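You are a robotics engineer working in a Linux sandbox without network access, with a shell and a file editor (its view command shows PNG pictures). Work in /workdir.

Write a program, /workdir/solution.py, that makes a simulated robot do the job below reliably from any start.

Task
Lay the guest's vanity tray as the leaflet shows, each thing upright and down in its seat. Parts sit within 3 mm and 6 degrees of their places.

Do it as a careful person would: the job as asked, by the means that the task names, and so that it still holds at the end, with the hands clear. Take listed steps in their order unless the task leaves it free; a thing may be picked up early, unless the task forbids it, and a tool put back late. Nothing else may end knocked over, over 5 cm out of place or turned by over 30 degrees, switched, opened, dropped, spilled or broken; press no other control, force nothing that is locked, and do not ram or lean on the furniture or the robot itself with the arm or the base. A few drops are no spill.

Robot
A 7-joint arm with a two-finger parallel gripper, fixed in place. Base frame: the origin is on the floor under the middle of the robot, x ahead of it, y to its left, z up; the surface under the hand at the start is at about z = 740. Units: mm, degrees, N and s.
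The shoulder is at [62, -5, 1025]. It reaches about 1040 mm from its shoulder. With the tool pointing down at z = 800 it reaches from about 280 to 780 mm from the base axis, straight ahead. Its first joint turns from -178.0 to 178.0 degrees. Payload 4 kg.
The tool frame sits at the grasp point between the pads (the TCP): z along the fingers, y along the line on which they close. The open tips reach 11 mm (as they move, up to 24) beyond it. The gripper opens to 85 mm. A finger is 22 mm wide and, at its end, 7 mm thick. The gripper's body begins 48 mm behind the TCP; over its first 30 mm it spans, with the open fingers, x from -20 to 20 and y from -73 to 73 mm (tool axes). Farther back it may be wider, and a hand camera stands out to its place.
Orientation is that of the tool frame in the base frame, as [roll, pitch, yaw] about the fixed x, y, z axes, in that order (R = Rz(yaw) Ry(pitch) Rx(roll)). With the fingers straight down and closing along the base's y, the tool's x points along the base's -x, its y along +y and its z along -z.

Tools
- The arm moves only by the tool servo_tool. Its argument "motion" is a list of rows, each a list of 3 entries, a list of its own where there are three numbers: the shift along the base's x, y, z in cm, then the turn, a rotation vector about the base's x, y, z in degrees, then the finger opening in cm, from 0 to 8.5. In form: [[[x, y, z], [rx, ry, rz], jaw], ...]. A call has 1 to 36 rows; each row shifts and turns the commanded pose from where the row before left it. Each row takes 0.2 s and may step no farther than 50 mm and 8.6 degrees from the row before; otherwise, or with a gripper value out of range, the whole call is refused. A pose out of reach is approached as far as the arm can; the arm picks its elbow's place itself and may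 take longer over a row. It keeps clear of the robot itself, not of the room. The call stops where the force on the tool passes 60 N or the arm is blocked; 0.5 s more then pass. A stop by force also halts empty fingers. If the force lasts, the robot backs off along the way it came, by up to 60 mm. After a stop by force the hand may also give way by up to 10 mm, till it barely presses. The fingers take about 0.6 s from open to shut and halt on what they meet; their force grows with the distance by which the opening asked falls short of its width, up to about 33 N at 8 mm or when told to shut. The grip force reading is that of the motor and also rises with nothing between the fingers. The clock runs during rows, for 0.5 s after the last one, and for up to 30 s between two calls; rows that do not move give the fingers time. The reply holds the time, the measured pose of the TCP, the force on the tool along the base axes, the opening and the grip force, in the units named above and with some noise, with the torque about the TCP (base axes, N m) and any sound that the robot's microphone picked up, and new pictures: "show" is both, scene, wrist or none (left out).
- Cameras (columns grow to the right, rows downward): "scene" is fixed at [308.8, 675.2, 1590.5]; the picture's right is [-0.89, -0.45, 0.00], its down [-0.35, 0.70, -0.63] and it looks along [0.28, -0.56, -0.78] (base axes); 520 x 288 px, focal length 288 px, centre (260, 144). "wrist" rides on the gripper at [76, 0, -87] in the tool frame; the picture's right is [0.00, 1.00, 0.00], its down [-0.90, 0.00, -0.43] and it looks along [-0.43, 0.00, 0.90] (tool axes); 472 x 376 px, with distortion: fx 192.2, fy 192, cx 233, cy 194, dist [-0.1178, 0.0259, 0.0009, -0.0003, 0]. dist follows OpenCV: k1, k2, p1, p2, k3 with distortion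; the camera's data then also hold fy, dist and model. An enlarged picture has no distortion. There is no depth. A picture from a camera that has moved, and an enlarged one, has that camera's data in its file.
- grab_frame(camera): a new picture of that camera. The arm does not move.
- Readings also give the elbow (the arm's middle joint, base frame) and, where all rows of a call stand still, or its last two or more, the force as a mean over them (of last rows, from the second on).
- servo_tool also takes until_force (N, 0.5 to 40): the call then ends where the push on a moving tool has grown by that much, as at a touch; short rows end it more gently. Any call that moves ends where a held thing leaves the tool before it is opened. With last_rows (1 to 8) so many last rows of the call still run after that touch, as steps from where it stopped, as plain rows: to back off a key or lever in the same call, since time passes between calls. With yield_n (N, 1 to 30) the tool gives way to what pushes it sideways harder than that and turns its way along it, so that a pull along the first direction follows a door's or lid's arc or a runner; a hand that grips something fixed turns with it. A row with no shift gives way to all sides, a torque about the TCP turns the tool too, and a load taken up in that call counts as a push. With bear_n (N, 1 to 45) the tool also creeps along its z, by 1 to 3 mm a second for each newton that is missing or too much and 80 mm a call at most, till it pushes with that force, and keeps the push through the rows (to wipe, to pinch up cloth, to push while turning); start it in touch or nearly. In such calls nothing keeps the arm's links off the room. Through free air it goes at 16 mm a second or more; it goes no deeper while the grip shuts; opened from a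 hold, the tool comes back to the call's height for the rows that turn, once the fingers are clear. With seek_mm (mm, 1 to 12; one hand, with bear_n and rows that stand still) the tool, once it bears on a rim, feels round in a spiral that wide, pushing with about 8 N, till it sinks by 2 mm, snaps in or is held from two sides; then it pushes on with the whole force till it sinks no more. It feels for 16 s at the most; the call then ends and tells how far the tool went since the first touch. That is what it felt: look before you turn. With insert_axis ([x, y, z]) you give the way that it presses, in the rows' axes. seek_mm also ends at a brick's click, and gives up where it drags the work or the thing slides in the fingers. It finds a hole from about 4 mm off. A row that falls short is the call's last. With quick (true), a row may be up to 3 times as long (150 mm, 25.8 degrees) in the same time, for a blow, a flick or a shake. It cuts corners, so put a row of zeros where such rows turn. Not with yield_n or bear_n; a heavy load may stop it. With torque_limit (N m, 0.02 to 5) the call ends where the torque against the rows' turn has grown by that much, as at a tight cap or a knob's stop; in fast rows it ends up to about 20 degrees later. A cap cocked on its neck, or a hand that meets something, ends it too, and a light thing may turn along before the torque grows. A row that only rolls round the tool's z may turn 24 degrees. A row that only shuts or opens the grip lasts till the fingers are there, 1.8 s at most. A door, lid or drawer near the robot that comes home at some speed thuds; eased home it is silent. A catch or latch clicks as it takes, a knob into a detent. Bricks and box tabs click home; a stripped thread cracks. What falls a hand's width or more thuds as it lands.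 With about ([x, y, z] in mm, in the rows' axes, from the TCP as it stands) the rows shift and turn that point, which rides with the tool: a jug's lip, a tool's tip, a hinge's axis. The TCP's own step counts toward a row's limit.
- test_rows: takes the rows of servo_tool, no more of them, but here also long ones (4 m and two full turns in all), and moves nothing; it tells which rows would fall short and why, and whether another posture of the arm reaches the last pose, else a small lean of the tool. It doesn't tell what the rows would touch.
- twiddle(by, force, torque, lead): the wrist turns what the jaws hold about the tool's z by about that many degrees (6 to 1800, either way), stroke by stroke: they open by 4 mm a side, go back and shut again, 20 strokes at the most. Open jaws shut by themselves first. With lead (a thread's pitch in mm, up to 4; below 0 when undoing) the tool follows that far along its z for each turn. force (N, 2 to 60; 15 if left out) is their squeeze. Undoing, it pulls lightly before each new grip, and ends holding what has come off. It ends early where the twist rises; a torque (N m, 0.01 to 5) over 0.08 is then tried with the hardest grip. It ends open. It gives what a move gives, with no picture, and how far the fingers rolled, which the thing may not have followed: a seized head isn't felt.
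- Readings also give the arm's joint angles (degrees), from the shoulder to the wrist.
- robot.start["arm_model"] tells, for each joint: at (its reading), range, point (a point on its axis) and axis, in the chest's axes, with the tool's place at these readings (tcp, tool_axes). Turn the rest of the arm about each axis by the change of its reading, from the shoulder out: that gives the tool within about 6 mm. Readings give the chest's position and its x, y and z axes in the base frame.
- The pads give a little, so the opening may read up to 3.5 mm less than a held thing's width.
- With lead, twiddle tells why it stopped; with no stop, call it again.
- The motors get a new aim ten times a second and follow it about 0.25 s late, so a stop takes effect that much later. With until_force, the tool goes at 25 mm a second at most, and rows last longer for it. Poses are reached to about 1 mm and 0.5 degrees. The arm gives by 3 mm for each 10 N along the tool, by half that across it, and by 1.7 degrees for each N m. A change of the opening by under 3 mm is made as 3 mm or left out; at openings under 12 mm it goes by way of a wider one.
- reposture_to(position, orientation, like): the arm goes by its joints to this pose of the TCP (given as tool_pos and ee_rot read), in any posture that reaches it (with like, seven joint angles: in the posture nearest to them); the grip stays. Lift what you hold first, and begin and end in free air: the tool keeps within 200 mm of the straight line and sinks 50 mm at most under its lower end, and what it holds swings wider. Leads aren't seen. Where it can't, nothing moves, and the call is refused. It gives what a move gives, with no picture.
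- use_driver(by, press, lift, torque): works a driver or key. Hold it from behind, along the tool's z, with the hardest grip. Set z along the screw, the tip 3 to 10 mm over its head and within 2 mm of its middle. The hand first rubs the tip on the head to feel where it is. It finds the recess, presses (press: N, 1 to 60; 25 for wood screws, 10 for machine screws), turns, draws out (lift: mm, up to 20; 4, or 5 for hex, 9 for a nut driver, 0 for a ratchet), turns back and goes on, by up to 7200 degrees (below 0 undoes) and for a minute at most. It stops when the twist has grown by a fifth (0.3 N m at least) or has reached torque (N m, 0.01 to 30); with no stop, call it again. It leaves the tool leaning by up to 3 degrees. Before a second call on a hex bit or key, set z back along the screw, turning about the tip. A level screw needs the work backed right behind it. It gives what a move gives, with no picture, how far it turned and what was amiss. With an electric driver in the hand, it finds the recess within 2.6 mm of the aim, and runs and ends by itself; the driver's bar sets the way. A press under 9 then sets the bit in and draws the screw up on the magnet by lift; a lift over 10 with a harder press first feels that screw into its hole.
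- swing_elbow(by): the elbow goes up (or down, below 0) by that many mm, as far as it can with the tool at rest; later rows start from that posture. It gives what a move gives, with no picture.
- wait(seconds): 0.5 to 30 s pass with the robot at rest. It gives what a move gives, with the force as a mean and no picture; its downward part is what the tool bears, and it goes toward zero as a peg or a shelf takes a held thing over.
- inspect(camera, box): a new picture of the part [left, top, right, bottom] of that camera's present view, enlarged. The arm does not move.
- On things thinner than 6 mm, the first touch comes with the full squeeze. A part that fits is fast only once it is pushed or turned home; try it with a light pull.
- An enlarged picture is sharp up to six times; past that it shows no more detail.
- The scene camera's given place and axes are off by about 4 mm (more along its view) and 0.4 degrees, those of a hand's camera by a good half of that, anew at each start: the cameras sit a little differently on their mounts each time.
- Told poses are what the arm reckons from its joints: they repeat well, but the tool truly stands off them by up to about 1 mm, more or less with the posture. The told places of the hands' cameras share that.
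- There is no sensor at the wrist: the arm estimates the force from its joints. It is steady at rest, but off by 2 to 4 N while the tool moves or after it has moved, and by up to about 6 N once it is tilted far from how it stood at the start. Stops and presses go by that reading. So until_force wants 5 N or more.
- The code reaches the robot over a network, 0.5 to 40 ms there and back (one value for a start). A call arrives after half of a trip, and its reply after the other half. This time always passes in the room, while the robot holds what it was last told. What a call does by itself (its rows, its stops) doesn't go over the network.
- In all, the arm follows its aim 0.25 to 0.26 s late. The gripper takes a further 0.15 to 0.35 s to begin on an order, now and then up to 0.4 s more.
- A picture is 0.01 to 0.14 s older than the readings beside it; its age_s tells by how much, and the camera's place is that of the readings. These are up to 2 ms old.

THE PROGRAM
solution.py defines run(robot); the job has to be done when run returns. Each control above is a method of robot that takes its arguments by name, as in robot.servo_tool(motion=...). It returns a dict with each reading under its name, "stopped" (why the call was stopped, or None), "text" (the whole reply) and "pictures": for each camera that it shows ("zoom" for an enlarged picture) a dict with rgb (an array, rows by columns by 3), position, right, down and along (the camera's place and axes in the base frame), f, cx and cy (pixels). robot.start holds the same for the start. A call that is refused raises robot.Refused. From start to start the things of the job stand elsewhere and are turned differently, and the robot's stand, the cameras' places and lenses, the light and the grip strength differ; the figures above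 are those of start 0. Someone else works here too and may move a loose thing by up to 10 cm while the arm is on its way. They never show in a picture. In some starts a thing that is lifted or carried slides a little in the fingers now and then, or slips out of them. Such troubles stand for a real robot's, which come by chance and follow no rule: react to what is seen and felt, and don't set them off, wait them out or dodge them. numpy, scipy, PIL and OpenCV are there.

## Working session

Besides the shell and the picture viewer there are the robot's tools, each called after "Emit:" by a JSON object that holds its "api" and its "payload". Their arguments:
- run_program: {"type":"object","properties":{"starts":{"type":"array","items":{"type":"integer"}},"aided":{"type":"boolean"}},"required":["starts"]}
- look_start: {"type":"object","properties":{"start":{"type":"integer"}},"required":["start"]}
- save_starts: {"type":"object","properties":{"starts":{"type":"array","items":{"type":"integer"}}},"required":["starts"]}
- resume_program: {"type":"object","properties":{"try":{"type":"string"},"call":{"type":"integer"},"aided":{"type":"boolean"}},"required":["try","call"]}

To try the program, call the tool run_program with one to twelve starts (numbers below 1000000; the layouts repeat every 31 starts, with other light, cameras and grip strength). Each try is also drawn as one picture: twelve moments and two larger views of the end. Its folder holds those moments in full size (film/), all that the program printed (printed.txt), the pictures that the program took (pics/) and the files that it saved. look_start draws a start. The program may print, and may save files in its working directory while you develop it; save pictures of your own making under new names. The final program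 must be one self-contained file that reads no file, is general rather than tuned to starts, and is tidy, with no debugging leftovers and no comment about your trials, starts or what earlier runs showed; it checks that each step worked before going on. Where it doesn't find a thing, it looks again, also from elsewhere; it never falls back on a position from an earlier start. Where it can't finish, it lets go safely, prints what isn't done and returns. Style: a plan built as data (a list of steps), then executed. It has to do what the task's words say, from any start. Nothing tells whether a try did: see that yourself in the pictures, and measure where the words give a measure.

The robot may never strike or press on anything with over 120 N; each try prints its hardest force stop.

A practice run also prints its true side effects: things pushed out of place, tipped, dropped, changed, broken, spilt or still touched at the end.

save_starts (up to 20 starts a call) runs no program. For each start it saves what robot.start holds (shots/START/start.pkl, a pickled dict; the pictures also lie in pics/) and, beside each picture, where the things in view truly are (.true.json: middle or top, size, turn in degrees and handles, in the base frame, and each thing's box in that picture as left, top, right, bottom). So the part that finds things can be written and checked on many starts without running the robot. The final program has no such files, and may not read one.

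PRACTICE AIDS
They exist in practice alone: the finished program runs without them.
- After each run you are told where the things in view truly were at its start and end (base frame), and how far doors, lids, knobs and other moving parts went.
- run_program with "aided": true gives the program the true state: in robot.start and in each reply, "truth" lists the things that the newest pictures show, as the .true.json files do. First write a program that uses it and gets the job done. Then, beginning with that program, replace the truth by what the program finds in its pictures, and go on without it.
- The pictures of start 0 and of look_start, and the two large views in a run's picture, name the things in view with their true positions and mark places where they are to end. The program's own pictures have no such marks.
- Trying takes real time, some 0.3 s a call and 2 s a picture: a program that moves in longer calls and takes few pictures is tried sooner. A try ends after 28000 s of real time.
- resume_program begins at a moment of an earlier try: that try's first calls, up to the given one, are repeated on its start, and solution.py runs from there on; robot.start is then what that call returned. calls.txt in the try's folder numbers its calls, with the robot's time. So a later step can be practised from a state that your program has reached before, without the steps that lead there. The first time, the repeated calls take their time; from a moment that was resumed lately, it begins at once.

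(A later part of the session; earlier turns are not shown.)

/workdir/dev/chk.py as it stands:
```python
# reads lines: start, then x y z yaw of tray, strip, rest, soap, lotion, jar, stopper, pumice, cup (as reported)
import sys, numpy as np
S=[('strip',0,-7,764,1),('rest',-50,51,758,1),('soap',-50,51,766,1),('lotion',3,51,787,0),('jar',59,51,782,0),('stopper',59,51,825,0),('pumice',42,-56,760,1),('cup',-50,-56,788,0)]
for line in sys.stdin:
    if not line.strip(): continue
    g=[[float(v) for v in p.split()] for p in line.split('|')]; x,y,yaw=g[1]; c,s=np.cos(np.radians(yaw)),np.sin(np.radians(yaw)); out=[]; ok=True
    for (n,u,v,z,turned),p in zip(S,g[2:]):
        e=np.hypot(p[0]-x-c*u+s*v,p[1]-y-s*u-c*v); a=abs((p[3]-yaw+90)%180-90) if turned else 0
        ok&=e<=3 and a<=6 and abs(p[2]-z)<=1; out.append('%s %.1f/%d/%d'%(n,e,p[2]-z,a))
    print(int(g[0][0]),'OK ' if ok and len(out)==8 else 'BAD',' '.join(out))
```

Emit:
{"api": "run_program", "payload": {"starts": [236,237,238,239,240,241,242,243,244,245]}}

```text
start 236: the program ran to its end; ended at 374 s after 217 calls; force stops 0; side effects: none; picture: runs/078_start236/film.png
truly, at the start (base frame, mm): vanity tray middle [647.0, 139.0, 751.0], turned -97.0 degrees; divider strip middle [651.0, 357.0, 762.0], turned -171.0 degrees; soap rest middle [579.0, 437.0, 756.0], turned -81.0 degrees; guest soap middle [697.0, 454.0, 760.0], turned -81.0 degrees; lotion miniature middle [644.0, -125.0, 785.0], turned -104.0 degrees; cotton jar middle [703.0, -238.0, 780.0], turned -104.0 degrees; jar stopper middle [615.0, -215.0, 759.0], turned -104.0 degrees; pumice stone middle [562.0, -143.0, 758.0], turned -104.0 degrees; rinsing cup middle [726.0, -146.0, 786.0], turned -104.0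 degrees; jar parts tray middle [642.0, -173.0, 746.0], turned -104.0 degrees
truly, at the end (base frame, mm): vanity tray middle [650.0, 139.0, 751.0], turned -97.0 degrees; divider strip middle [643.0, 140.0, 764.0], turned -97.0 degrees; soap rest middle [706.0, 182.0, 758.0], turned -97.0 degrees; guest soap middle [704.0, 182.0, 766.0], turned -97.0 degrees; lotion miniature middle [701.0, 129.0, 787.0], turned -97.0 degrees; cotton jar middle [695.0, 74.0, 782.0], turned -37.0 degrees; jar stopper middle [695.0, 74.0, 825.0], turned -82.0 degrees; pumice stone middle [590.0, 104.0, 760.0], turned 83.0 degrees; rinsing cup middle [601.0, 194.0, 788.0], turned -66.0 degrees; soap parts tray middle [643.0, 411.0, 748.0], turned -81.0 degrees
The tray is laid.

start 237: the program ran to its end; ended at 370 s after 210 calls; force stops 0; side effects: none; picture: runs/078_start237/film.png
truly, at the start (base frame, mm): vanity tray middle [569.0, 196.0, 751.0], turned -88.0 degrees; divider strip middle [505.0, 453.0, 762.0], turned 155.0 degrees; soap rest middle [488.0, 560.0, 756.0], turned -115.0 degrees; guest soap middle [597.0, 510.0, 760.0], turned -115.0 degrees; lotion miniature middle [540.0, 16.0, 785.0], turned -88.0 degrees; cotton jar middle [628.0, -75.0, 780.0], turned -88.0 degrees; jar stopper middle [538.0, -79.0, 759.0], turned -88.0 degrees; pumice stone middle [466.0, -24.0, 758.0], turned -88.0 degrees; rinsing cup middle [625.0, 19.0, 786.0], turned -88.0 degrees; soap parts tray middle [528.0, 503.0, 748.0], turned -115.0 degrees
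truly, at the end (base frame, mm): vanity tray middle [570.0, 197.0, 751.0], turned -88.0 degrees; divider strip middle [563.0, 197.0, 764.0], turned -88.0 degrees; soap rest middle [620.0, 248.0, 758.0], turned -88.0 degrees; guest soap middle [620.0, 248.0, 766.0], turned -88.0 degrees; lotion miniature middle [622.0, 195.0, 787.0], turned -86.0 degrees; cotton jar middle [624.0, 139.0, 782.0], turned -11.0 degrees; jar stopper middle [625.0, 139.0, 825.0], turned -56.0 degrees; pumice stone middle [516.0, 153.0, 760.0], turned 92.0 degrees; rinsing cup middle [514.0, 245.0, 788.0], turned -56.0 degrees; jar parts tray middle [552.0, -31.0, 746.0], turned -88.0 degrees; soap parts tray middle [528.0, 504.0, 748.0], turned -115.0 degrees
The tray is laid.

start 238: the program ran to its end; ended at 406 s after 241 calls; force stops 0; side effects: none; picture: runs/078_start238/film.png
truly, at the start (base frame, mm): vanity tray middle [639.0, 226.0, 751.0], turned -92.0 degrees; divider strip middle [644.0, 421.0, 762.0], turned -171.0 degrees; soap rest middle [571.0, 500.0, 756.0], turned -81.0 degrees; guest soap middle [690.0, 519.0, 760.0], turned -81.0 degrees; lotion miniature middle [639.0, 11.0, 785.0], turned -86.0 degrees; cotton jar middle [730.0, -76.0, 780.0], turned -86.0 degrees; jar stopper middle [640.0, -83.0, 759.0], turned -86.0 degrees; pumice stone middle [567.0, -31.0, 758.0], turned -86.0 degrees; rinsing cup middle [724.0, 17.0, 786.0], turned -86.0 degrees; jar parts tray middle [652.0, -35.0, 746.0], turned -86.0 degrees
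truly, at the end (base frame, mm): vanity tray middle [641.0, 227.0, 751.0], turned -92.0 degrees; divider strip middle [634.0, 227.0, 764.0], turned -92.0 degrees; soap rest middle [693.0, 277.0, 758.0], turned -92.0 degrees; guest soap middle [692.0, 275.0, 766.0], turned -92.0 degrees; lotion miniature middle [692.0, 223.0, 787.0], turned -88.0 degrees; cotton jar middle [691.0, 167.0, 782.0], turned -12.0 degrees; jar stopper middle [691.0, 167.0, 825.0], turned -57.0 degrees; pumice stone middle [584.0, 188.0, 760.0], turned 88.0 degrees; rinsing cup middle [587.0, 280.0, 788.0], turned -58.0 degrees; jar parts tray middle [652.0, -35.0, 746.0], turned -86.0 degrees; soap parts tray middle [636.0, 475.0, 748.0], turned -81.0 degrees
The tray is laid.

start 239: the program ran to its end; ended at 355 s after 197 calls; force stops 0; side effects: none; picture: runs/078_start239/film.png
truly, at the start (base frame, mm): vanity tray middle [609.0, 87.0, 751.0], turned -91.0 degrees; divider strip middle [530.0, 312.0, 762.0], turned -175.0 degrees; soap rest middle [463.0, 396.0, 756.0], turned -85.0 degrees; guest soap middle [582.0, 407.0, 760.0], turned -85.0 degrees; lotion miniature middle [574.0, -132.0, 785.0], turned -75.0 degrees; cotton jar middle [680.0, -201.0, 780.0], turned -75.0 degrees; jar stopper middle [593.0, -224.0, 759.0], turned -75.0 degrees; pumice stone middle [511.0, -187.0, 758.0], turned -75.0 degrees; rinsing cup middle [656.0, -110.0, 786.0], turned -75.0 degrees; soap parts tray middle [526.0, 367.0, 748.0], turned -85.0 degrees
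truly, at the end (base frame, mm): vanity tray middle [611.0, 86.0, 751.0], turned -91.0 degrees; divider strip middle [604.0, 87.0, 764.0], turned -91.0 degrees; soap rest middle [663.0, 135.0, 758.0], turned -91.0 degrees; guest soap middle [664.0, 135.0, 766.0], turned -91.0 degrees; lotion miniature middle [662.0, 82.0, 787.0], turned -62.0 degrees; cotton jar middle [661.0, 26.0, 782.0], turned -1.0 degrees; jar stopper middle [661.0, 26.0, 825.0], turned -61.0 degrees; pumice stone middle [554.0, 46.0, 760.0], turned 89.0 degrees; rinsing cup middle [556.0, 138.0, 788.0], turned -47.0 degrees; jar parts tray middle [596.0, -174.0, 746.0], turned -75.0 degrees; soap parts tray middle [526.0, 367.0, 748.0], turned -85.0 degrees
The tray is laid.

start 240: the program ran to its end; ended at 490 s after 273 calls; force stops 0; side effects: none; picture: runs/078_start240/film.png
truly, at the start (base frame, mm): vanity tray middle [618.0, 199.0, 751.0], turned -94.0 degrees; divider strip middle [571.0, 390.0, 762.0], turned 179.0 degrees; soap rest middle [512.0, 481.0, 756.0], turned -91.0 degrees; guest soap middle [632.0, 480.0, 760.0], turned -91.0 degrees; lotion miniature middle [606.0, -79.0, 785.0], turned -101.0 degrees; cotton jar middle [671.0, -188.0, 780.0], turned -101.0 degrees; jar stopper middle [583.0, -170.0, 759.0], turned -101.0 degrees; pumice stone middle [525.0, -101.0, 758.0], turned -101.0 degrees; rinsing cup middle [689.0, -96.0, 786.0], turned -101.0 degrees; jar parts tray middle [607.0, -127.0, 746.0], turned -101.0 degrees
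truly, at the end (base frame, mm): vanity tray middle [619.0, 199.0, 751.0], turned -94.0 degrees; divider strip middle [612.0, 199.0, 764.0], turned -94.0 degrees; soap rest middle [674.0, 246.0, 758.0], turned -94.0 degrees; guest soap middle [673.0, 246.0, 766.0], turned -94.0 degrees; lotion miniature middle [670.0, 193.0, 787.0], turned -91.0 degrees; cotton jar middle [666.0, 137.0, 782.0], turned -15.0 degrees; jar stopper middle [666.0, 136.0, 825.0], turned -75.0 degrees; pumice stone middle [560.0, 162.0, 760.0], turned 86.0 degrees; rinsing cup middle [566.0, 254.0, 788.0], turned -56.0 degrees; jar parts tray middle [607.0, -127.0, 746.0], turned -101.0 degrees; soap parts tray middle [571.0, 445.0, 748.0], turned -91.0 degrees
Trouble: the part slipped out of the fingers.
The tray is laid.

start 241: the program ran to its end; ended at 375 s after 217 calls; force stops 0; side effects: none; picture: runs/078_start241/film.png
truly, at the start (base frame, mm): vanity tray middle [649.0, 202.0, 751.0], turned -88.0 degrees; divider strip middle [603.0, 394.0, 762.0], turned -168.0 degrees; soap rest middle [525.0, 470.0, 756.0], turned -78.0 degrees; guest soap middle [643.0, 495.0, 760.0], turned -78.0 degrees; lotion miniature middle [653.0, -64.0, 785.0], turned -83.0 degrees; cotton jar middle [749.0, -147.0, 780.0], turned -83.0 degrees; jar stopper middle [660.0, -158.0, 759.0], turned -83.0 degrees; pumice stone middle [583.0, -110.0, 758.0], turned -83.0 degrees; rinsing cup middle [737.0, -54.0, 786.0], turned -83.0 degrees; soap parts tray middle [591.0, 448.0, 748.0], turned -78.0 degrees
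truly, at the end (base frame, mm): vanity tray middle [650.0, 202.0, 751.0], turned -88.0 degrees; divider strip middle [643.0, 203.0, 764.0], turned -88.0 degrees; soap rest middle [699.0, 255.0, 758.0], turned -88.0 degrees; guest soap middle [699.0, 255.0, 766.0], turned -88.0 degrees; lotion miniature middle [702.0, 201.0, 787.0], turned -81.0 degrees; cotton jar middle [704.0, 145.0, 782.0], turned -6.0 degrees; jar stopper middle [705.0, 145.0, 825.0], turned -50.0 degrees; pumice stone middle [596.0, 158.0, 760.0], turned 92.0 degrees; rinsing cup middle [593.0, 250.0, 788.0], turned -51.0 degrees; soap parts tray middle [591.0, 448.0, 748.0], turned -78.0 degrees
The tray is laid.

start 242: the program ran to its end; ended at 358 s after 202 calls; force stops 0; side effects: none; picture: runs/078_start242/film.png
truly, at the start (base frame, mm): vanity tray middle [716.0, 61.0, 751.0], turned -88.0 degrees; divider strip middle [713.0, 272.0, 762.0], turned -164.0 degrees; soap rest middle [630.0, 341.0, 756.0], turned -74.0 degrees; guest soap middle [746.0, 375.0, 760.0], turned -74.0 degrees; lotion miniature middle [675.0, -188.0, 785.0], turned -87.0 degrees; cotton jar middle [765.0, -277.0, 780.0], turned -87.0 degrees; jar stopper middle [675.0, -282.0, 759.0], turned -87.0 degrees; pumice stone middle [602.0, -229.0, 758.0], turned -87.0 degrees; rinsing cup middle [760.0, -183.0, 786.0], turned -87.0 degrees; jar parts tray middle [688.0, -234.0, 746.0], turned -87.0 degrees
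truly, at the end (base frame, mm): vanity tray middle [717.0, 61.0, 751.0], turned -88.0 degrees; divider strip middle [710.0, 61.0, 764.0], turned -87.0 degrees; soap rest middle [767.0, 112.0, 758.0], turned -87.0 degrees; guest soap middle [767.0, 113.0, 766.0], turned -87.0 degrees; lotion miniature middle [769.0, 60.0, 787.0], turned -69.0 degrees; cotton jar middle [772.0, 4.0, 782.0], turned 5.0 degrees; jar stopper middle [771.0, 4.0, 825.0], turned -55.0 degrees; pumice stone middle [664.0, 16.0, 760.0], turned -87.0 degrees; rinsing cup middle [659.0, 109.0, 788.0], turned -55.0 degrees; soap parts tray middle [698.0, 325.0, 748.0], turned -74.0 degrees
The tray is laid.

start 243: the program ran to its end; ended at 367 s after 213 calls; force stops 0; side effects: none; picture: runs/078_start243/film.png
truly, at the start (base frame, mm): vanity tray middle [670.0, 115.0, 751.0], turned -86.0 degrees; divider strip middle [606.0, 335.0, 762.0], turned -171.0 degrees; soap rest middle [532.0, 415.0, 756.0], turned -81.0 degrees; guest soap middle [651.0, 433.0, 760.0], turned -81.0 degrees; lotion miniature middle [655.0, -123.0, 785.0], turned -83.0 degrees; cotton jar middle [751.0, -206.0, 780.0], turned -83.0 degrees; jar stopper middle [661.0, -217.0, 759.0], turned -83.0 degrees; pumice stone middle [585.0, -169.0, 758.0], turned -83.0 degrees; rinsing cup middle [739.0, -113.0, 786.0], turned -83.0 degrees; soap parts tray middle [597.0, 389.0, 748.0], turned -81.0 degrees
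truly, at the end (base frame, mm): vanity tray middle [670.0, 115.0, 751.0], turned -86.0 degrees; divider strip middle [664.0, 114.0, 764.0], turned -86.0 degrees; soap rest middle [718.0, 168.0, 758.0], turned -86.0 degrees; guest soap middle [718.0, 168.0, 766.0], turned -86.0 degrees; lotion miniature middle [722.0, 116.0, 787.0], turned -67.0 degrees; cotton jar middle [726.0, 60.0, 782.0], turned -3.0 degrees; jar stopper middle [726.0, 60.0, 825.0], turned -64.0 degrees; pumice stone middle [618.0, 70.0, 760.0], turned 94.0 degrees; rinsing cup middle [611.0, 161.0, 788.0], turned -49.0 degrees; soap parts tray middle [597.0, 389.0, 748.0], turned -81.0 degrees; jar parts tray middle [670.0, -169.0, 746.0], turned -83.0 degrees
The tray is laid.

start 244: the program ran to its end; ended at 359 s after 201 calls; force stops 0; side effects: none; picture: runs/078_start244/film.png
truly, at the start (base frame, mm): vanity tray middle [587.0, 96.0, 751.0], turned -91.0 degrees; divider strip middle [604.0, 365.0, 762.0], turned -165.0 degrees; soap rest middle [523.0, 437.0, 756.0], turned -75.0 degrees; guest soap middle [639.0, 468.0, 760.0], turned -75.0 degrees; lotion miniature middle [623.0, -100.0, 785.0], turned -95.0 degrees; cotton jar middle [700.0, -201.0, 780.0], turned -95.0 degrees; jar stopper middle [610.0, -193.0, 759.0], turned -95.0 degrees; pumice stone middle [545.0, -131.0, 758.0], turned -95.0 degrees; rinsing cup middle [707.0, -107.0, 786.0], turned -95.0 degrees; soap parts tray middle [590.0, 418.0, 748.0], turned -75.0 degrees
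truly, at the end (base frame, mm): vanity tray middle [588.0, 96.0, 751.0], turned -91.0 degrees; divider strip middle [581.0, 96.0, 764.0], turned -91.0 degrees; soap rest middle [640.0, 146.0, 758.0], turned -91.0 degrees; guest soap middle [640.0, 147.0, 766.0], turned -91.0 degrees; lotion miniature middle [639.0, 93.0, 787.0], turned -66.0 degrees; cotton jar middle [638.0, 37.0, 782.0], turned -5.0 degrees; jar stopper middle [638.0, 37.0, 825.0], turned -81.0 degrees; pumice stone middle [531.0, 56.0, 760.0], turned 89.0 degrees; rinsing cup middle [532.0, 148.0, 788.0], turned -62.0 degrees; jar parts tray middle [629.0, -148.0, 746.0], turned -95.0 degrees
The tray is laid.

start 245: the program ran to its end; ended at 365 s after 206 calls; force stops 0; side effects: none; picture: runs/078_start245/film.png
truly, at the start (base frame, mm): vanity tray middle [709.0, 153.0, 751.0], turned -91.0 degrees; divider strip middle [649.0, 369.0, 762.0], turned 171.0 degrees; soap rest middle [604.0, 467.0, 756.0], turned -99.0 degrees; guest soap middle [722.0, 448.0, 760.0], turned -99.0 degrees; lotion miniature middle [682.0, -54.0, 785.0], turned -82.0 degrees; cotton jar middle [779.0, -136.0, 780.0], turned -82.0 degrees; jar stopper middle [689.0, -148.0, 759.0], turned -82.0 degrees; pumice stone middle [612.0, -101.0, 758.0], turned -82.0 degrees; rinsing cup middle [766.0, -43.0, 786.0], turned -82.0 degrees; jar parts tray middle [698.0, -99.0, 746.0], turned -82.0 degrees
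truly, at the end (base frame, mm): vanity tray middle [711.0, 154.0, 751.0], turned -91.0 degrees; divider strip middle [704.0, 155.0, 764.0], turned -91.0 degrees; soap rest middle [763.0, 203.0, 758.0], turned -91.0 degrees; guest soap middle [762.0, 203.0, 766.0], turned -92.0 degrees; lotion miniature middle [762.0, 149.0, 787.0], turned -68.0 degrees; cotton jar middle [761.0, 93.0, 782.0], turned -38.0 degrees; jar stopper middle [761.0, 93.0, 825.0], turned -54.0 degrees; pumice stone middle [654.0, 112.0, 760.0], turned 89.0 degrees; rinsing cup middle [656.0, 204.0, 788.0], turned -68.0 degrees; jar parts tray middle [698.0, -99.0, 746.0], turned -82.0 degrees
The tray is laid.
```

```bash
cd /workdir/dev; python3 chk.py <<'E'
236|650 139 -97|643 140 764 -97|706 182 758 -97|704 182 766 -97|701 129 787|695 74 782|695 74 825|590 104 760 83|601 194 788
237|570 197 -88|563 197 764 -88|620 248 758 -88|620 248 766 -88|622 195 787|624 139 782|625 139 825|516 153 760 92|514 245 788
238|641 227 -92|634 227 764 -92|693 277 758 -92|692 275 766 -92|692 223 787|691 167 782|691 167 825|584 188 760 88|587 280 788
239|611 86 -91|604 87 764 -91|663 135 758 -91|664 135 766 -91|662 82 787|661 26 782|661 26 825|554 46 760 89|556 138 788
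240|619 199 -94|612 199 764 -94|674 246 758 -94|673 246 766 -94|670 193 787|666 137 782|666 136 825|560 162 760 86|566 254 788
241|650 202 -88|643 203 764 -88|699 255 758 -88|699 255 766 -88|702 201 787|704 145 782|705 145 825|596 158 760 92|593 250 788
242|717 61 -88|710 61 764 -87|767 112 758 -87|767 113 766 -87|769 60 787|772 4 782|771 4 825|664 16 760 -87|659 109 788
243|670 115 -86|664 114 764 -86|718 168 758 -86|718 168 766 -86|722 116 787|726 60 782|726 60 825|618 70 760 94|611 161 788
244|588 96 -91|581 96 764 -91|640 146 758 -91|640 147 766 -91|639 93 787|638 37 782|638 37 825|531 56 760 89|532 148 788
245|711 154 -91|704 155 764 -91|763 203 758 -91|762 203 766 -92|762 149 787|761 93 782|761 93 825|654 112 760 89|656 204 788
E
```

```text
236 OK  strip 0.2/0/0 rest 0.8/0/0 soap 2.7/0/0 lotion 1.1/0/0 jar 1.6/0/0 stopper 1.6/0/0 pumice 0.7/0/0 cup 1.5/0/0
237 OK  strip 0.2/0/0 rest 1.1/0/0 soap 1.1/0/0 lotion 1.2/0/0 jar 1.3/0/0 stopper 2.1/0/0 pumice 0.5/0/0 cup 1.7/0/0
238 OK  strip 0.2/0/0 rest 1.9/0/0 soap 1.7/0/0 lotion 0.8/0/0 jar 1.3/0/0 stopper 1.3/0/0 pumice 1.1/0/0 cup 1.1/0/0
239 OK  strip 0.9/0/0 rest 0.2/0/0 soap 1.1/0/0 lotion 0.1/0/0 jar 0.1/0/0 stopper 0.1/0/0 pumice 1.1/0/0 cup 1.0/0/0
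240 OK  strip 0.5/0/0 rest 0.9/0/0 soap 0.8/0/0 lotion 0.6/0/0 jar 0.5/0/0 stopper 0.6/0/0 pumice 1.0/0/0 cup 1.4/0/0
241 OK  strip 1.2/0/0 rest 1.3/0/0 soap 1.3/0/0 lotion 1.0/0/0 jar 1.0/0/0 stopper 2.0/0/0 pumice 0.5/0/0 cup 0.7/0/0
242 OK  strip 0.2/0/1 rest 1.1/0/1 soap 0.8/0/1 lotion 1.0/0/0 jar 2.0/0/0 stopper 1.0/0/0 pumice 1.8/0/1 cup 0.3/0/0
243 OK  strip 1.1/0/0 rest 0.8/0/0 soap 0.8/0/0 lotion 1.0/0/0 jar 1.1/0/0 stopper 1.1/0/0 pumice 1.2/0/0 cup 0.4/0/0
244 OK  strip 0.1/0/0 rest 0.9/0/0 soap 1.9/0/0 lotion 0.9/0/0 jar 0.9/0/0 stopper 0.9/0/0 pumice 1.1/0/0 cup 1.4/0/0
245 OK  strip 0.9/0/0 rest 0.2/0/0 soap 0.9/0/1 lotion 1.1/0/0 jar 1.1/0/0 stopper 1.1/0/0 pumice 1.0/0/0 cup 1.0/0/0
```

Emit:
{"api": "run_program", "payload": {"starts": [246,247,248,249,250,251,252,253,254,255]}}

```text
start 246: the program ran to its end; ended at 467 s after 262 calls; force stops 0; side effects: none; picture: runs/079_start246/film.png
truly, at the start (base frame, mm): vanity tray middle [607.0, 134.0, 751.0], turned -93.0 degrees; divider strip middle [532.0, 323.0, 762.0], turned 171.0 degrees; soap rest middle [486.0, 421.0, 756.0], turned -99.0 degrees; guest soap middle [605.0, 403.0, 760.0], turned -99.0 degrees; lotion miniature middle [573.0, -109.0, 785.0], turned -81.0 degrees; cotton jar middle [671.0, -189.0, 780.0], turned -81.0 degrees; jar stopper middle [582.0, -202.0, 759.0], turned -81.0 degrees; pumice stone middle [504.0, -156.0, 758.0], turned -81.0 degrees; rinsing cup middle [657.0, -96.0, 786.0], turned -81.0 degrees; jar parts tray middle [590.0, -154.0, 746.0], turned -81.0 degrees
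truly, at the end (base frame, mm): vanity tray middle [610.0, 134.0, 751.0], turned -93.0 degrees; divider strip middle [603.0, 134.0, 764.0], turned -93.0 degrees; soap rest middle [662.0, 181.0, 758.0], turned -93.0 degrees; guest soap middle [662.0, 181.0, 766.0], turned -93.0 degrees; lotion miniature middle [661.0, 128.0, 787.0], turned -69.0 degrees; cotton jar middle [658.0, 72.0, 782.0], turned -10.0 degrees; jar stopper middle [658.0, 72.0, 825.0], turned -54.0 degrees; pumice stone middle [551.0, 96.0, 760.0], turned 87.0 degrees; rinsing cup middle [556.0, 188.0, 788.0], turned -40.0 degrees; soap parts tray middle [540.0, 377.0, 748.0], turned -99.0 degrees; jar parts tray middle [590.0, -154.0, 746.0], turned -81.0 degrees
Trouble: the part slipped out of the fingers.
The tray is laid.

start 247: the program ran to its end; ended at 351 s after 201 calls; force stops 0; side effects: none; picture: runs/079_start247/film.png
truly, at the start (base frame, mm): vanity tray middle [669.0, 109.0, 751.0], turned -59.0 degrees; divider strip middle [626.0, 371.0, 762.0], turned -160.0 degrees; soap rest middle [539.0, 435.0, 756.0], turned -70.0 degrees; guest soap middle [652.0, 476.0, 760.0], turned -70.0 degrees; lotion miniature middle [647.0, -125.0, 785.0], turned -83.0 degrees; cotton jar middle [742.0, -208.0, 780.0], turned -83.0 degrees; jar stopper middle [652.0, -219.0, 759.0], turned -83.0 degrees; pumice stone middle [576.0, -170.0, 758.0], turned -83.0 degrees; rinsing cup middle [731.0, -115.0, 786.0], turned -83.0 degrees; jar parts tray middle [662.0, -170.0, 746.0], turned -83.0 degrees
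truly, at the end (base frame, mm): vanity tray middle [670.0, 109.0, 751.0], turned -59.0 degrees; divider strip middle [664.0, 105.0, 764.0], turned 121.0 degrees; soap rest middle [688.0, 179.0, 758.0], turned -59.0 degrees; guest soap middle [688.0, 179.0, 766.0], turned -60.0 degrees; lotion miniature middle [716.0, 132.0, 787.0], turned -53.0 degrees; cotton jar middle [744.0, 84.0, 782.0], turned -82.0 degrees; jar stopper middle [744.0, 84.0, 825.0], turned -67.0 degrees; pumice stone middle [643.0, 44.0, 760.0], turned -59.0 degrees; rinsing cup middle [597.0, 123.0, 788.0], turned -53.0 degrees; soap parts tray middle [608.0, 422.0, 748.0], turned -70.0 degrees; jar parts tray middle [662.0, -170.0, 746.0], turned -83.0 degrees
The tray is laid.

start 248: the program ran to its end; ended at 361 s after 201 calls; force stops 0; side effects: none; picture: runs/079_start248/film.png
truly, at the start (base frame, mm): vanity tray middle [605.0, 93.0, 751.0], turned -94.0 degrees; divider strip middle [574.0, 299.0, 762.0], turned 172.0 degrees; soap rest middle [526.0, 396.0, 756.0], turned -98.0 degrees; guest soap middle [645.0, 380.0, 760.0], turned -98.0 degrees; lotion miniature middle [583.0, -189.0, 785.0], turned -93.0 degrees; cotton jar middle [664.0, -287.0, 780.0], turned -93.0 degrees; jar stopper middle [574.0, -282.0, 759.0], turned -93.0 degrees; pumice stone middle [507.0, -222.0, 758.0], turned -93.0 degrees; rinsing cup middle [668.0, -193.0, 786.0], turned -93.0 degrees; soap parts tray middle [581.0, 353.0, 748.0], turned -98.0 degrees
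truly, at the end (base frame, mm): vanity tray middle [606.0, 93.0, 751.0], turned -94.0 degrees; divider strip middle [599.0, 93.0, 764.0], turned -94.0 degrees; soap rest middle [660.0, 139.0, 758.0], turned -94.0 degrees; guest soap middle [660.0, 140.0, 766.0], turned -94.0 degrees; lotion miniature middle [657.0, 86.0, 787.0], turned -81.0 degrees; cotton jar middle [654.0, 31.0, 782.0], turned -7.0 degrees; jar stopper middle [654.0, 31.0, 825.0], turned -67.0 degrees; pumice stone middle [548.0, 55.0, 760.0], turned 86.0 degrees; rinsing cup middle [554.0, 148.0, 788.0], turned -67.0 degrees; jar parts tray middle [591.0, -236.0, 746.0], turned -93.0 degrees; soap parts tray middle [581.0, 353.0, 748.0], turned -98.0 degrees
The tray is laid.

start 249: the program ran to its end; ended at 366 s after 207 calls; force stops 0; side effects: none; picture: runs/079_start249/film.png
truly, at the start (base frame, mm): vanity tray middle [609.0, 213.0, 751.0], turned -89.0 degrees; divider strip middle [555.0, 433.0, 762.0], turned 170.0 degrees; soap rest middle [512.0, 532.0, 756.0], turned -100.0 degrees; guest soap middle [630.0, 511.0, 760.0], turned -100.0 degrees; lotion miniature middle [594.0, -27.0, 785.0], turned -79.0 degrees; cotton jar middle [696.0, -102.0, 780.0], turned -79.0 degrees; jar stopper middle [607.0, -120.0, 759.0], turned -79.0 degrees; pumice stone middle [528.0, -77.0, 758.0], turned -79.0 degrees; rinsing cup middle [677.0, -10.0, 786.0], turned -79.0 degrees; jar parts tray middle [613.0, -71.0, 746.0], turned -79.0 degrees
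truly, at the end (base frame, mm): vanity tray middle [610.0, 214.0, 751.0], turned -89.0 degrees; divider strip middle [603.0, 215.0, 764.0], turned -89.0 degrees; soap rest middle [660.0, 265.0, 758.0], turned -89.0 degrees; guest soap middle [660.0, 265.0, 766.0], turned -89.0 degrees; lotion miniature middle [662.0, 212.0, 787.0], turned -79.0 degrees; cotton jar middle [661.0, 156.0, 782.0], turned -2.0 degrees; jar stopper middle [662.0, 156.0, 825.0], turned -49.0 degrees; pumice stone middle [554.0, 171.0, 760.0], turned 91.0 degrees; rinsing cup middle [553.0, 263.0, 788.0], turned -48.0 degrees; soap parts tray middle [565.0, 487.0, 748.0], turned -100.0 degrees; jar parts tray middle [613.0, -71.0, 746.0], turned -79.0 degrees
The tray is laid.

start 250: the program ran to its end; ended at 470 s after 264 calls; force stops 0; side effects: none; picture: runs/079_start250/film.png
truly, at the start (base frame, mm): vanity tray middle [544.0, 154.0, 751.0], turned -98.0 degrees; divider strip middle [525.0, 378.0, 762.0], turned 171.0 degrees; soap rest middle [480.0, 476.0, 756.0], turned -99.0 degrees; guest soap middle [598.0, 457.0, 760.0], turned -99.0 degrees; lotion miniature middle [552.0, -126.0, 785.0], turned -90.0 degrees; cotton jar middle [637.0, -219.0, 780.0], turned -90.0 degrees; jar stopper middle [547.0, -220.0, 759.0], turned -90.0 degrees; pumice stone middle [477.0, -163.0, 758.0], turned -90.0 degrees; rinsing cup middle [637.0, -125.0, 786.0], turned -90.0 degrees; jar parts tray middle [562.0, -173.0, 746.0], turned -90.0 degrees
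truly, at the end (base frame, mm): vanity tray middle [544.0, 154.0, 751.0], turned -98.0 degrees; divider strip middle [537.0, 156.0, 764.0], turned -98.0 degrees; soap rest middle [601.0, 197.0, 758.0], turned -98.0 degrees; guest soap middle [601.0, 198.0, 766.0], turned -98.0 degrees; lotion miniature middle [594.0, 145.0, 787.0], turned -52.0 degrees; cotton jar middle [586.0, 88.0, 782.0], turned -8.0 degrees; jar stopper middle [586.0, 88.0, 825.0], turned -53.0 degrees; pumice stone middle [482.0, 121.0, 760.0], turned 82.0 degrees; rinsing cup middle [496.0, 211.0, 788.0], turned -53.0 degrees; jar parts tray middle [562.0, -173.0, 746.0], turned -90.0 degrees; soap parts tray middle [533.0, 432.0, 748.0], turned -99.0 degrees
Trouble: the part slipped out of the fingers.
The tray is laid.

start 251: the program ran to its end; ended at 362 s after 206 calls; force stops 0; side effects: none; picture: runs/079_start251/film.png
truly, at the start (base frame, mm): vanity tray middle [639.0, 122.0, 751.0], turned -85.0 degrees; divider strip middle [615.0, 351.0, 762.0], turned 178.0 degrees; soap rest middle [558.0, 443.0, 756.0], turned -92.0 degrees; guest soap middle [678.0, 438.0, 760.0], turned -92.0 degrees; lotion miniature middle [675.0, -144.0, 785.0], turned -84.0 degrees; cotton jar middle [769.0, -230.0, 780.0], turned -84.0 degrees; jar stopper middle [679.0, -238.0, 759.0], turned -84.0 degrees; pumice stone middle [604.0, -189.0, 758.0], turned -84.0 degrees; rinsing cup middle [760.0, -136.0, 786.0], turned -84.0 degrees; soap parts tray middle [617.0, 406.0, 748.0], turned -92.0 degrees
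truly, at the end (base frame, mm): vanity tray middle [641.0, 123.0, 751.0], turned -85.0 degrees; divider strip middle [634.0, 122.0, 764.0], turned -85.0 degrees; soap rest middle [687.0, 177.0, 758.0], turned -85.0 degrees; guest soap middle [687.0, 176.0, 766.0], turned -86.0 degrees; lotion miniature middle [692.0, 124.0, 787.0], turned -65.0 degrees; cotton jar middle [697.0, 69.0, 782.0], turned 25.0 degrees; jar stopper middle [698.0, 69.0, 825.0], turned -64.0 degrees; pumice stone middle [588.0, 77.0, 760.0], turned 95.0 degrees; rinsing cup middle [581.0, 168.0, 788.0], turned -49.0 degrees; soap parts tray middle [617.0, 405.0, 748.0], turned -92.0 degrees
The tray is laid.

start 252: the program ran to its end; ended at 381 s after 214 calls; force stops 0; side effects: none; picture: runs/079_start252/film.png
truly, at the start (base frame, mm): vanity tray middle [608.0, 16.0, 751.0], turned -91.0 degrees; divider strip middle [602.0, 230.0, 762.0], turned -159.0 degrees; soap rest middle [514.0, 293.0, 756.0], turned -69.0 degrees; guest soap middle [626.0, 336.0, 760.0], turned -69.0 degrees; lotion miniature middle [608.0, -211.0, 785.0], turned -92.0 degrees; cotton jar middle [689.0, -308.0, 780.0], turned -92.0 degrees; jar stopper middle [599.0, -304.0, 759.0], turned -92.0 degrees; pumice stone middle [532.0, -244.0, 758.0], turned -92.0 degrees; rinsing cup middle [693.0, -214.0, 786.0], turned -92.0 degrees; soap parts tray middle [582.0, 282.0, 748.0], turned -69.0 degrees; jar parts tray middle [616.0, -258.0, 746.0], turned -92.0 degrees
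truly, at the end (base frame, mm): vanity tray middle [608.0, 16.0, 751.0], turned -91.0 degrees; divider strip middle [601.0, 17.0, 764.0], turned -91.0 degrees; soap rest middle [661.0, 66.0, 758.0], turned -91.0 degrees; guest soap middle [661.0, 65.0, 766.0], turned -91.0 degrees; lotion miniature middle [660.0, 13.0, 787.0], turned -78.0 degrees; cotton jar middle [659.0, -44.0, 782.0], turned -93.0 degrees; jar stopper middle [659.0, -44.0, 825.0], turned -63.0 degrees; pumice stone middle [552.0, -25.0, 760.0], turned -91.0 degrees; rinsing cup middle [554.0, 68.0, 788.0], turned -63.0 degrees; soap parts tray middle [582.0, 282.0, 748.0], turned -69.0 degrees; jar parts tray middle [616.0, -258.0, 746.0], turned -92.0 degrees
The tray is laid.

start 253: the program ran to its end; ended at 553 s after 301 calls; force stops 0; side effects: none; picture: runs/079_start253/film.png
truly, at the start (base frame, mm): vanity tray middle [605.0, 103.0, 751.0], turned -74.0 degrees; divider strip middle [573.0, 298.0, 762.0], turned 178.0 degrees; soap rest middle [517.0, 390.0, 756.0], turned -92.0 degrees; guest soap middle [637.0, 386.0, 760.0], turned -92.0 degrees; lotion miniature middle [569.0, -169.0, 785.0], turned -79.0 degrees; cotton jar middle [671.0, -244.0, 780.0], turned -79.0 degrees; jar stopper middle [583.0, -262.0, 759.0], turned -79.0 degrees; pumice stone middle [503.0, -220.0, 758.0], turned -79.0 degrees; rinsing cup middle [653.0, -152.0, 786.0], turned -79.0 degrees; jar parts tray middle [588.0, -213.0, 746.0], turned -79.0 degrees
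truly, at the end (base frame, mm): vanity tray middle [607.0, 103.0, 751.0], turned -75.0 degrees; divider strip middle [600.0, 101.0, 764.0], turned 106.0 degrees; soap rest middle [643.0, 164.0, 758.0], turned -74.0 degrees; guest soap middle [643.0, 165.0, 766.0], turned -74.0 degrees; lotion miniature middle [657.0, 113.0, 787.0], turned -51.0 degrees; cotton jar middle [672.0, 59.0, 782.0], turned -75.0 degrees; jar stopper middle [672.0, 59.0, 825.0], turned -49.0 degrees; pumice stone middle [563.0, 48.0, 760.0], turned -75.0 degrees; rinsing cup middle [539.0, 135.0, 788.0], turned -53.0 degrees; jar parts tray middle [588.0, -213.0, 746.0], turned -79.0 degrees; soap parts tray middle [576.0, 353.0, 748.0], turned -92.0 degrees
Trouble: the part slipped out of the fingers.
Trouble: the part slipped out of the fingers.
Trouble: the part slipped out of the fingers.
The tray is laid.

start 254: the program ran to its end; ended at 371 s after 208 calls; force stops 0; side effects: none; picture: runs/079_start254/film.png
truly, at the start (base frame, mm): vanity tray middle [591.0, 73.0, 751.0], turned -73.0 degrees; divider strip middle [561.0, 287.0, 762.0], turned -173.0 degrees; soap rest middle [490.0, 369.0, 756.0], turned -83.0 degrees; guest soap middle [609.0, 384.0, 760.0], turned -83.0 degrees; lotion miniature middle [592.0, -165.0, 785.0], turned -101.0 degrees; cotton jar middle [659.0, -273.0, 780.0], turned -101.0 degrees; jar stopper middle [570.0, -257.0, 759.0], turned -101.0 degrees; pumice stone middle [512.0, -188.0, 758.0], turned -101.0 degrees; rinsing cup middle [676.0, -181.0, 786.0], turned -101.0 degrees; jar parts tray middle [594.0, -213.0, 746.0], turned -101.0 degrees
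truly, at the end (base frame, mm): vanity tray middle [592.0, 73.0, 751.0], turned -73.0 degrees; divider strip middle [586.0, 70.0, 764.0], turned 107.0 degrees; soap rest middle [627.0, 135.0, 758.0], turned -73.0 degrees; guest soap middle [627.0, 135.0, 766.0], turned -73.0 degrees; lotion miniature middle [642.0, 84.0, 787.0], turned -69.0 degrees; cotton jar middle [658.0, 31.0, 782.0], turned -84.0 degrees; jar stopper middle [659.0, 31.0, 825.0], turned -69.0 degrees; pumice stone middle [551.0, 16.0, 760.0], turned -73.0 degrees; rinsing cup middle [524.0, 103.0, 788.0], turned -69.0 degrees; soap parts tray middle [554.0, 342.0, 748.0], turned -83.0 degrees; jar parts tray middle [594.0, -213.0, 746.0], turned -101.0 degrees
The tray is laid.

start 255: the program ran to its end; ended at 358 s after 200 calls; force stops 0; side effects: none; picture: runs/079_start255/film.png
truly, at the start (base frame, mm): vanity tray middle [585.0, 190.0, 751.0], turned -92.0 degrees; divider strip middle [588.0, 374.0, 762.0], turned -177.0 degrees; soap rest middle [524.0, 460.0, 756.0], turned -87.0 degrees; guest soap middle [643.0, 467.0, 760.0], turned -87.0 degrees; lotion miniature middle [593.0, -28.0, 785.0], turned -87.0 degrees; cotton jar middle [684.0, -117.0, 780.0], turned -87.0 degrees; jar stopper middle [594.0, -123.0, 759.0], turned -87.0 degrees; pumice stone middle [521.0, -70.0, 758.0], turned -87.0 degrees; rinsing cup middle [678.0, -23.0, 786.0], turned -87.0 degrees; soap parts tray middle [585.0, 429.0, 748.0], turned -87.0 degrees
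truly, at the end (base frame, mm): vanity tray middle [586.0, 190.0, 751.0], turned -92.0 degrees; divider strip middle [579.0, 190.0, 764.0], turned -92.0 degrees; soap rest middle [638.0, 238.0, 758.0], turned -92.0 degrees; guest soap middle [639.0, 238.0, 766.0], turned -92.0 degrees; lotion miniature middle [637.0, 185.0, 787.0], turned -89.0 degrees; cotton jar middle [635.0, 130.0, 782.0], turned -13.0 degrees; jar stopper middle [636.0, 130.0, 825.0], turned -59.0 degrees; pumice stone middle [529.0, 150.0, 760.0], turned 88.0 degrees; rinsing cup middle [532.0, 243.0, 788.0], turned -59.0 degrees; soap parts tray middle [585.0, 429.0, 748.0], turned -87.0 degrees; jar parts tray middle [606.0, -75.0, 746.0], turned -87.0 degrees
The tray is laid.
```

```bash
cd /workdir/dev; md5sum /workdir/solution.py old/c13/final.py; cat chk.py; python3 chk.py <<'E'
246|610 134 -93|603 134 764 -93|662 181 758 -93|662 181 766 -93|661 128 787|658 72 782|658 72 825|551 96 760 87|556 188 788
247|670 109 -59|664 105 764 121|688 179 758 -59|688 179 766 -60|716 132 787|744 84 782|744 84 825|643 44 760 -59|597 123 788
248|606 93 -94|599 93 764 -94|660 139 758 -94|660 140 766 -94|657 86 787|654 31 782|654 31 825|548 55 760 86|554 148 788
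249|610 214 -89|603 215 764 -89|660 265 758 -89|660 265 766 -89|662 212 787|661 156 782|662 156 825|554 171 760 91|553 263 788
250|544 154 -98|537 156 764 -98|601 197 758 -98|601 198 766 -98|594 145 787|586 88 782|586 88 825|482 121 760 82|496 211 788
251|641 123 -85|634 122 764 -85|687 177 758 -85|687 176 766 -86|692 124 787|697 69 782|698 69 825|588 77 760 95|581 168 788
252|608 16 -91|601 17 764 -91|661 66 758 -91|661 65 766 -91|660 13 787|659 -44 782|659 -44 825|552 -25 760 -91|554 68 788
253|607 103 -75|600 101 764 106|643 164 758 -74|643 165 766 -74|657 113 787|672 59 782|672 59 825|563 48 760 -75|539 135 788
254|592 73 -73|586 70 764 107|627 135 758 -73|627 135 766 -73|642 84 787|658 31 782|659 31 825|551 16 760 -73|524 103 788
255|586 190 -92|579 190 764 -92|638 238 758 -92|639 238 766 -92|637 185 787|635 130 782|636 130 825|529 150 760 88|532 243 788
E
```

```text
f1260779d5309d8558219beeaffc11b3  /workdir/solution.py
f1260779d5309d8558219beeaffc11b3  old/c13/final.py
# reads lines: start, then x y z yaw of tray, strip, rest, soap, lotion, jar, stopper, pumice, cup (as reported)
import sys, numpy as np
S=[('strip',0,-7,764,1),('rest',-50,51,758,1),('soap',-50,51,766,1),('lotion',3,51,787,0),('jar',59,51,782,0),('stopper',59,51,825,0),('pumice',42,-56,760,1),('cup',-50,-56,788,0)]
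for line in sys.stdin:
    if not line.strip(): continue
    g=[[float(v) for v in p.split()] for p in line.split('|')]; x,y,yaw=g[1]; c,s=np.cos(np.radians(yaw)),np.sin(np.radians(yaw)); out=[]; ok=True
    for (n,u,v,z,turned),p in zip(S,g[2:]):
        e=np.hypot(p[0]-x-c*u+s*v,p[1]-y-s*u-c*v); a=abs((p[3]-yaw+90)%180-90) if turned else 0
        ok&=e<=3 and a<=6 and abs(p[2]-z)<=1; out.append('%s %.1f/%d/%d'%(n,e,p[2]-z,a))
    print(int(g[0][0]),'OK ' if ok and len(out)==8 else 'BAD',' '.join(out))
246 OK  strip 0.4/0/0 rest 1.6/0/0 soap 1.6/0/0 lotion 0.4/0/0 jar 0.4/0/0 stopper 0.4/0/0 pumice 1.3/0/0 cup 1.3/0/0
247 OK  strip 0.4/0/0 rest 0.9/0/0 soap 0.9/0/1 lotion 1.0/0/0 jar 0.7/0/0 stopper 0.7/0/0 pumice 0.6/0/0 cup 0.8/0/0
248 OK  strip 0.5/0/0 rest 0.5/0/0 soap 0.8/0/0 lotion 0.6/0/0 jar 1.3/0/0 stopper 1.3/0/0 pumice 0.8/0/0 cup 1.3/0/0
249 OK  strip 1.1/0/0 rest 0.2/0/0 soap 0.2/0/0 lotion 1.0/0/0 jar 1.0/0/0 stopper 0.1/0/0 pumice 0.7/0/0 cup 0.1/0/0
250 OK  strip 1.0/0/0 rest 0.7/0/0 soap 1.7/0/0 lotion 1.1/0/0 jar 0.6/0/0 stopper 0.6/0/0 pumice 1.1/0/0 cup 0.6/0/0
251 OK  strip 0.4/0/0 rest 0.5/0/0 soap 1.3/0/1 lotion 0.5/0/0 jar 0.3/0/0 stopper 1.1/0/0 pumice 1.1/0/0 cup 0.2/0/0
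252 OK  strip 0.9/0/0 rest 1.4/0/0 soap 1.1/0/0 lotion 1.4/0/0 jar 1.0/0/0 stopper 1.0/0/0 pumice 0.7/0/0 cup 1.5/0/0
253 OK  strip 0.3/0/1 rest 0.6/0/1 soap 0.6/0/1 lotion 0.3/0/0 jar 0.5/0/0 stopper 0.5/0/0 pumice 0.8/0/0 cup 2.0/0/0
254 OK  strip 1.2/0/0 rest 1.1/0/0 soap 1.1/0/0 lotion 1.1/0/0 jar 0.5/0/0 stopper 1.1/0/0 pumice 0.5/0/0 cup 1.5/0/0
255 OK  strip 0.2/0/0 rest 0.7/0/0 soap 0.3/0/0 lotion 0.3/0/0 jar 0.7/0/0 stopper 1.3/0/0 pumice 0.4/0/0 cup 1.1/0/0
```

```bash
cd /workdir; python3 -m py_compile solution.py && echo compiles; wc -l solution.py; grep -nE "truth|open\(|pickle|\.save|imwrite|start0|TODO|debug" solution.py; sed -n 1,70p solution.py; ls -d */ ; ls -d tries/* 2>/dev/null | tail -12
```

```text
compiles
1949 solution.py
"""Lays the guest's vanity tray in the order of its leaflet.

Things are found by colour and outline, then measured by fitting their edges. Each part is measured
again in the fingers, in one picture with its seat, lowered under a force guard, and checked after it
is let go. Units are mm, degrees and N; a pose is a 4 x 4 matrix in the base frame.
"""
from dataclasses import dataclass
from functools import cache, cached_property, partial
from itertools import product

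import cv2
import numpy as np
from scipy.optimize import least_squares
from scipy.spatial.transform import Rotation

UP = np.array([0.0, 0.0, 1.0])
TABLE_Z = 740.0
FLOORS = {"table": TABLE_Z, "slate": TABLE_Z + 4, "wood": TABLE_Z + 6}    # what a part may stand on, by its colour
RIM_Z = TABLE_Z + 14    # the top of a parts tray's rim


class Mishap(Exception):
    """A step did not go as planned."""


# ---------------------------------------------------------------- geometry

def unit(v):
    return v / np.maximum(np.linalg.norm(v, axis=-1, keepdims=True), 1e-9)


def turn(*rotvec):
    return Rotation.from_rotvec(rotvec, degrees=True).as_matrix()


def rotvec(matrix):
    return Rotation.from_matrix(matrix).as_rotvec(degrees=True)


def pose(place=(0, 0, 0), axes=None):
    out = np.eye(4)
    out[:3, 3] = place
    if axes is not None:
        out[:3, :3] = axes
    return out


def flat(x, y, z, yaw=0.0):
    return pose((x, y, z), turn(0, 0, yaw))


def inverse(p):
    return pose(-p[:3, :3].T @ p[:3, 3], p[:3, :3].T)


def carry(p, points):
    return np.asarray(points, float) @ p[:3, :3].T + p[:3, 3]


def shifted(p, by):
    return pose(p[:3, 3] + by, p[:3, :3])


def yaw_of(p):
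    return np.degrees(np.arctan2(p[1, 0], p[0, 0]))


def tilt_of(p):
    return np.degrees(np.arccos(np.clip(p[2, 2], -1, 1)))

__pycache__/
dev/
pics/
runs/
shots/
start0/
v/
```

```bash
cd /workdir/runs; ls | tail -8; for d in $(ls | tail -4); do echo "== $d"; ls $d | head -30; done; echo; for f in $(find . -name printed.txt | grep -E "_(22[5-9]|2[34][0-9]|25[0-5])\b|/(22[5-9]|2[34][0-9]|25[0-5])/|start(22[5-9]|2[34][0-9]|25[0-5])" | sort); do echo "-- $f: $(tr '\n' '|' < $f | cut -c1-420)"; done
```

```text
079_start248
079_start249
079_start250
079_start251
079_start252
079_start253
079_start254
079_start255
== 079_start252
calls.txt
film
film.png
pics
printed.txt
solution.py
== 079_start253
calls.txt
film
film.png
pics
printed.txt
solution.py
== 079_start254
calls.txt
film
film.png
pics
printed.txt
solution.py
== 079_start255
calls.txt
film
film.png
pics
printed.txt
solution.py

-- ./076_start225/printed.txt: Trouble: the part slipped out of the fingers.|Trouble: the jar stopper is gone from its place.|The tray is laid.|
-- ./076_start226/printed.txt: The tray is laid.|
-- ./076_start227/printed.txt: The tray is laid.|
-- ./076_start228/printed.txt: The tray is laid.|
-- ./076_start229/printed.txt: The tray is laid.|
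-- ./076_start230/printed.txt: Trouble: the part slipped out of the fingers.|The tray is laid.|
-- ./076_start231/printed.txt: The tray is laid.|
-- ./076_start232/printed.txt: The tray is laid.|
-- ./076_start233/printed.txt: The tray is laid.|
-- ./076_start234/printed.txt: The tray is laid.|
-- ./076_start235/printed.txt: The tray is laid.|
-- ./077_start234/printed.txt: {'name': 'divider strip', 'centre': [629.0, 122.0, 772.0], 'size': [188.0, 6.0, 36.0], 'yaw': -90.0, 'tilt': 5, 'foot_top_z': [746.0, 798.0]}|
-- ./078_start236/printed.txt: The tray is laid.|
-- ./078_start237/printed.txt: The tray is laid.|
-- ./078_start238/printed.txt: The tray is laid.|
-- ./078_start239/printed.txt: The tray is laid.|
-- ./078_start240/printed.txt: Trouble: the part slipped out of the fingers.|The tray is laid.|
-- ./078_start241/printed.txt: The tray is laid.|
-- ./078_start242/printed.txt: The tray is laid.|
-- ./078_start243/printed.txt: The tray is laid.|
-- ./078_start244/printed.txt: The tray is laid.|
-- ./078_start245/printed.txt: The tray is laid.|
-- ./079_start246/printed.txt: Trouble: the part slipped out of the fingers.|The tray is laid.|
-- ./079_start247/printed.txt: The tray is laid.|
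-- ./079_start248/printed.txt: The tray is laid.|
-- ./079_start249/printed.txt: The tray is laid.|
-- ./079_start250/printed.txt: Trouble: the part slipped out of the fingers.|The tray is laid.|
-- ./079_start251/printed.txt: The tray is laid.|
-- ./079_start252/printed.txt: The tray is laid.|
-- ./079_start253/printed.txt: Trouble: the part slipped out of the fingers.|Trouble: the part slipped out of the fingers.|Trouble: the part slipped out of the fingers.|The tray is laid.|
-- ./079_start254/printed.txt: The tray is laid.|
-- ./079_start255/printed.txt: The tray is laid.|
```

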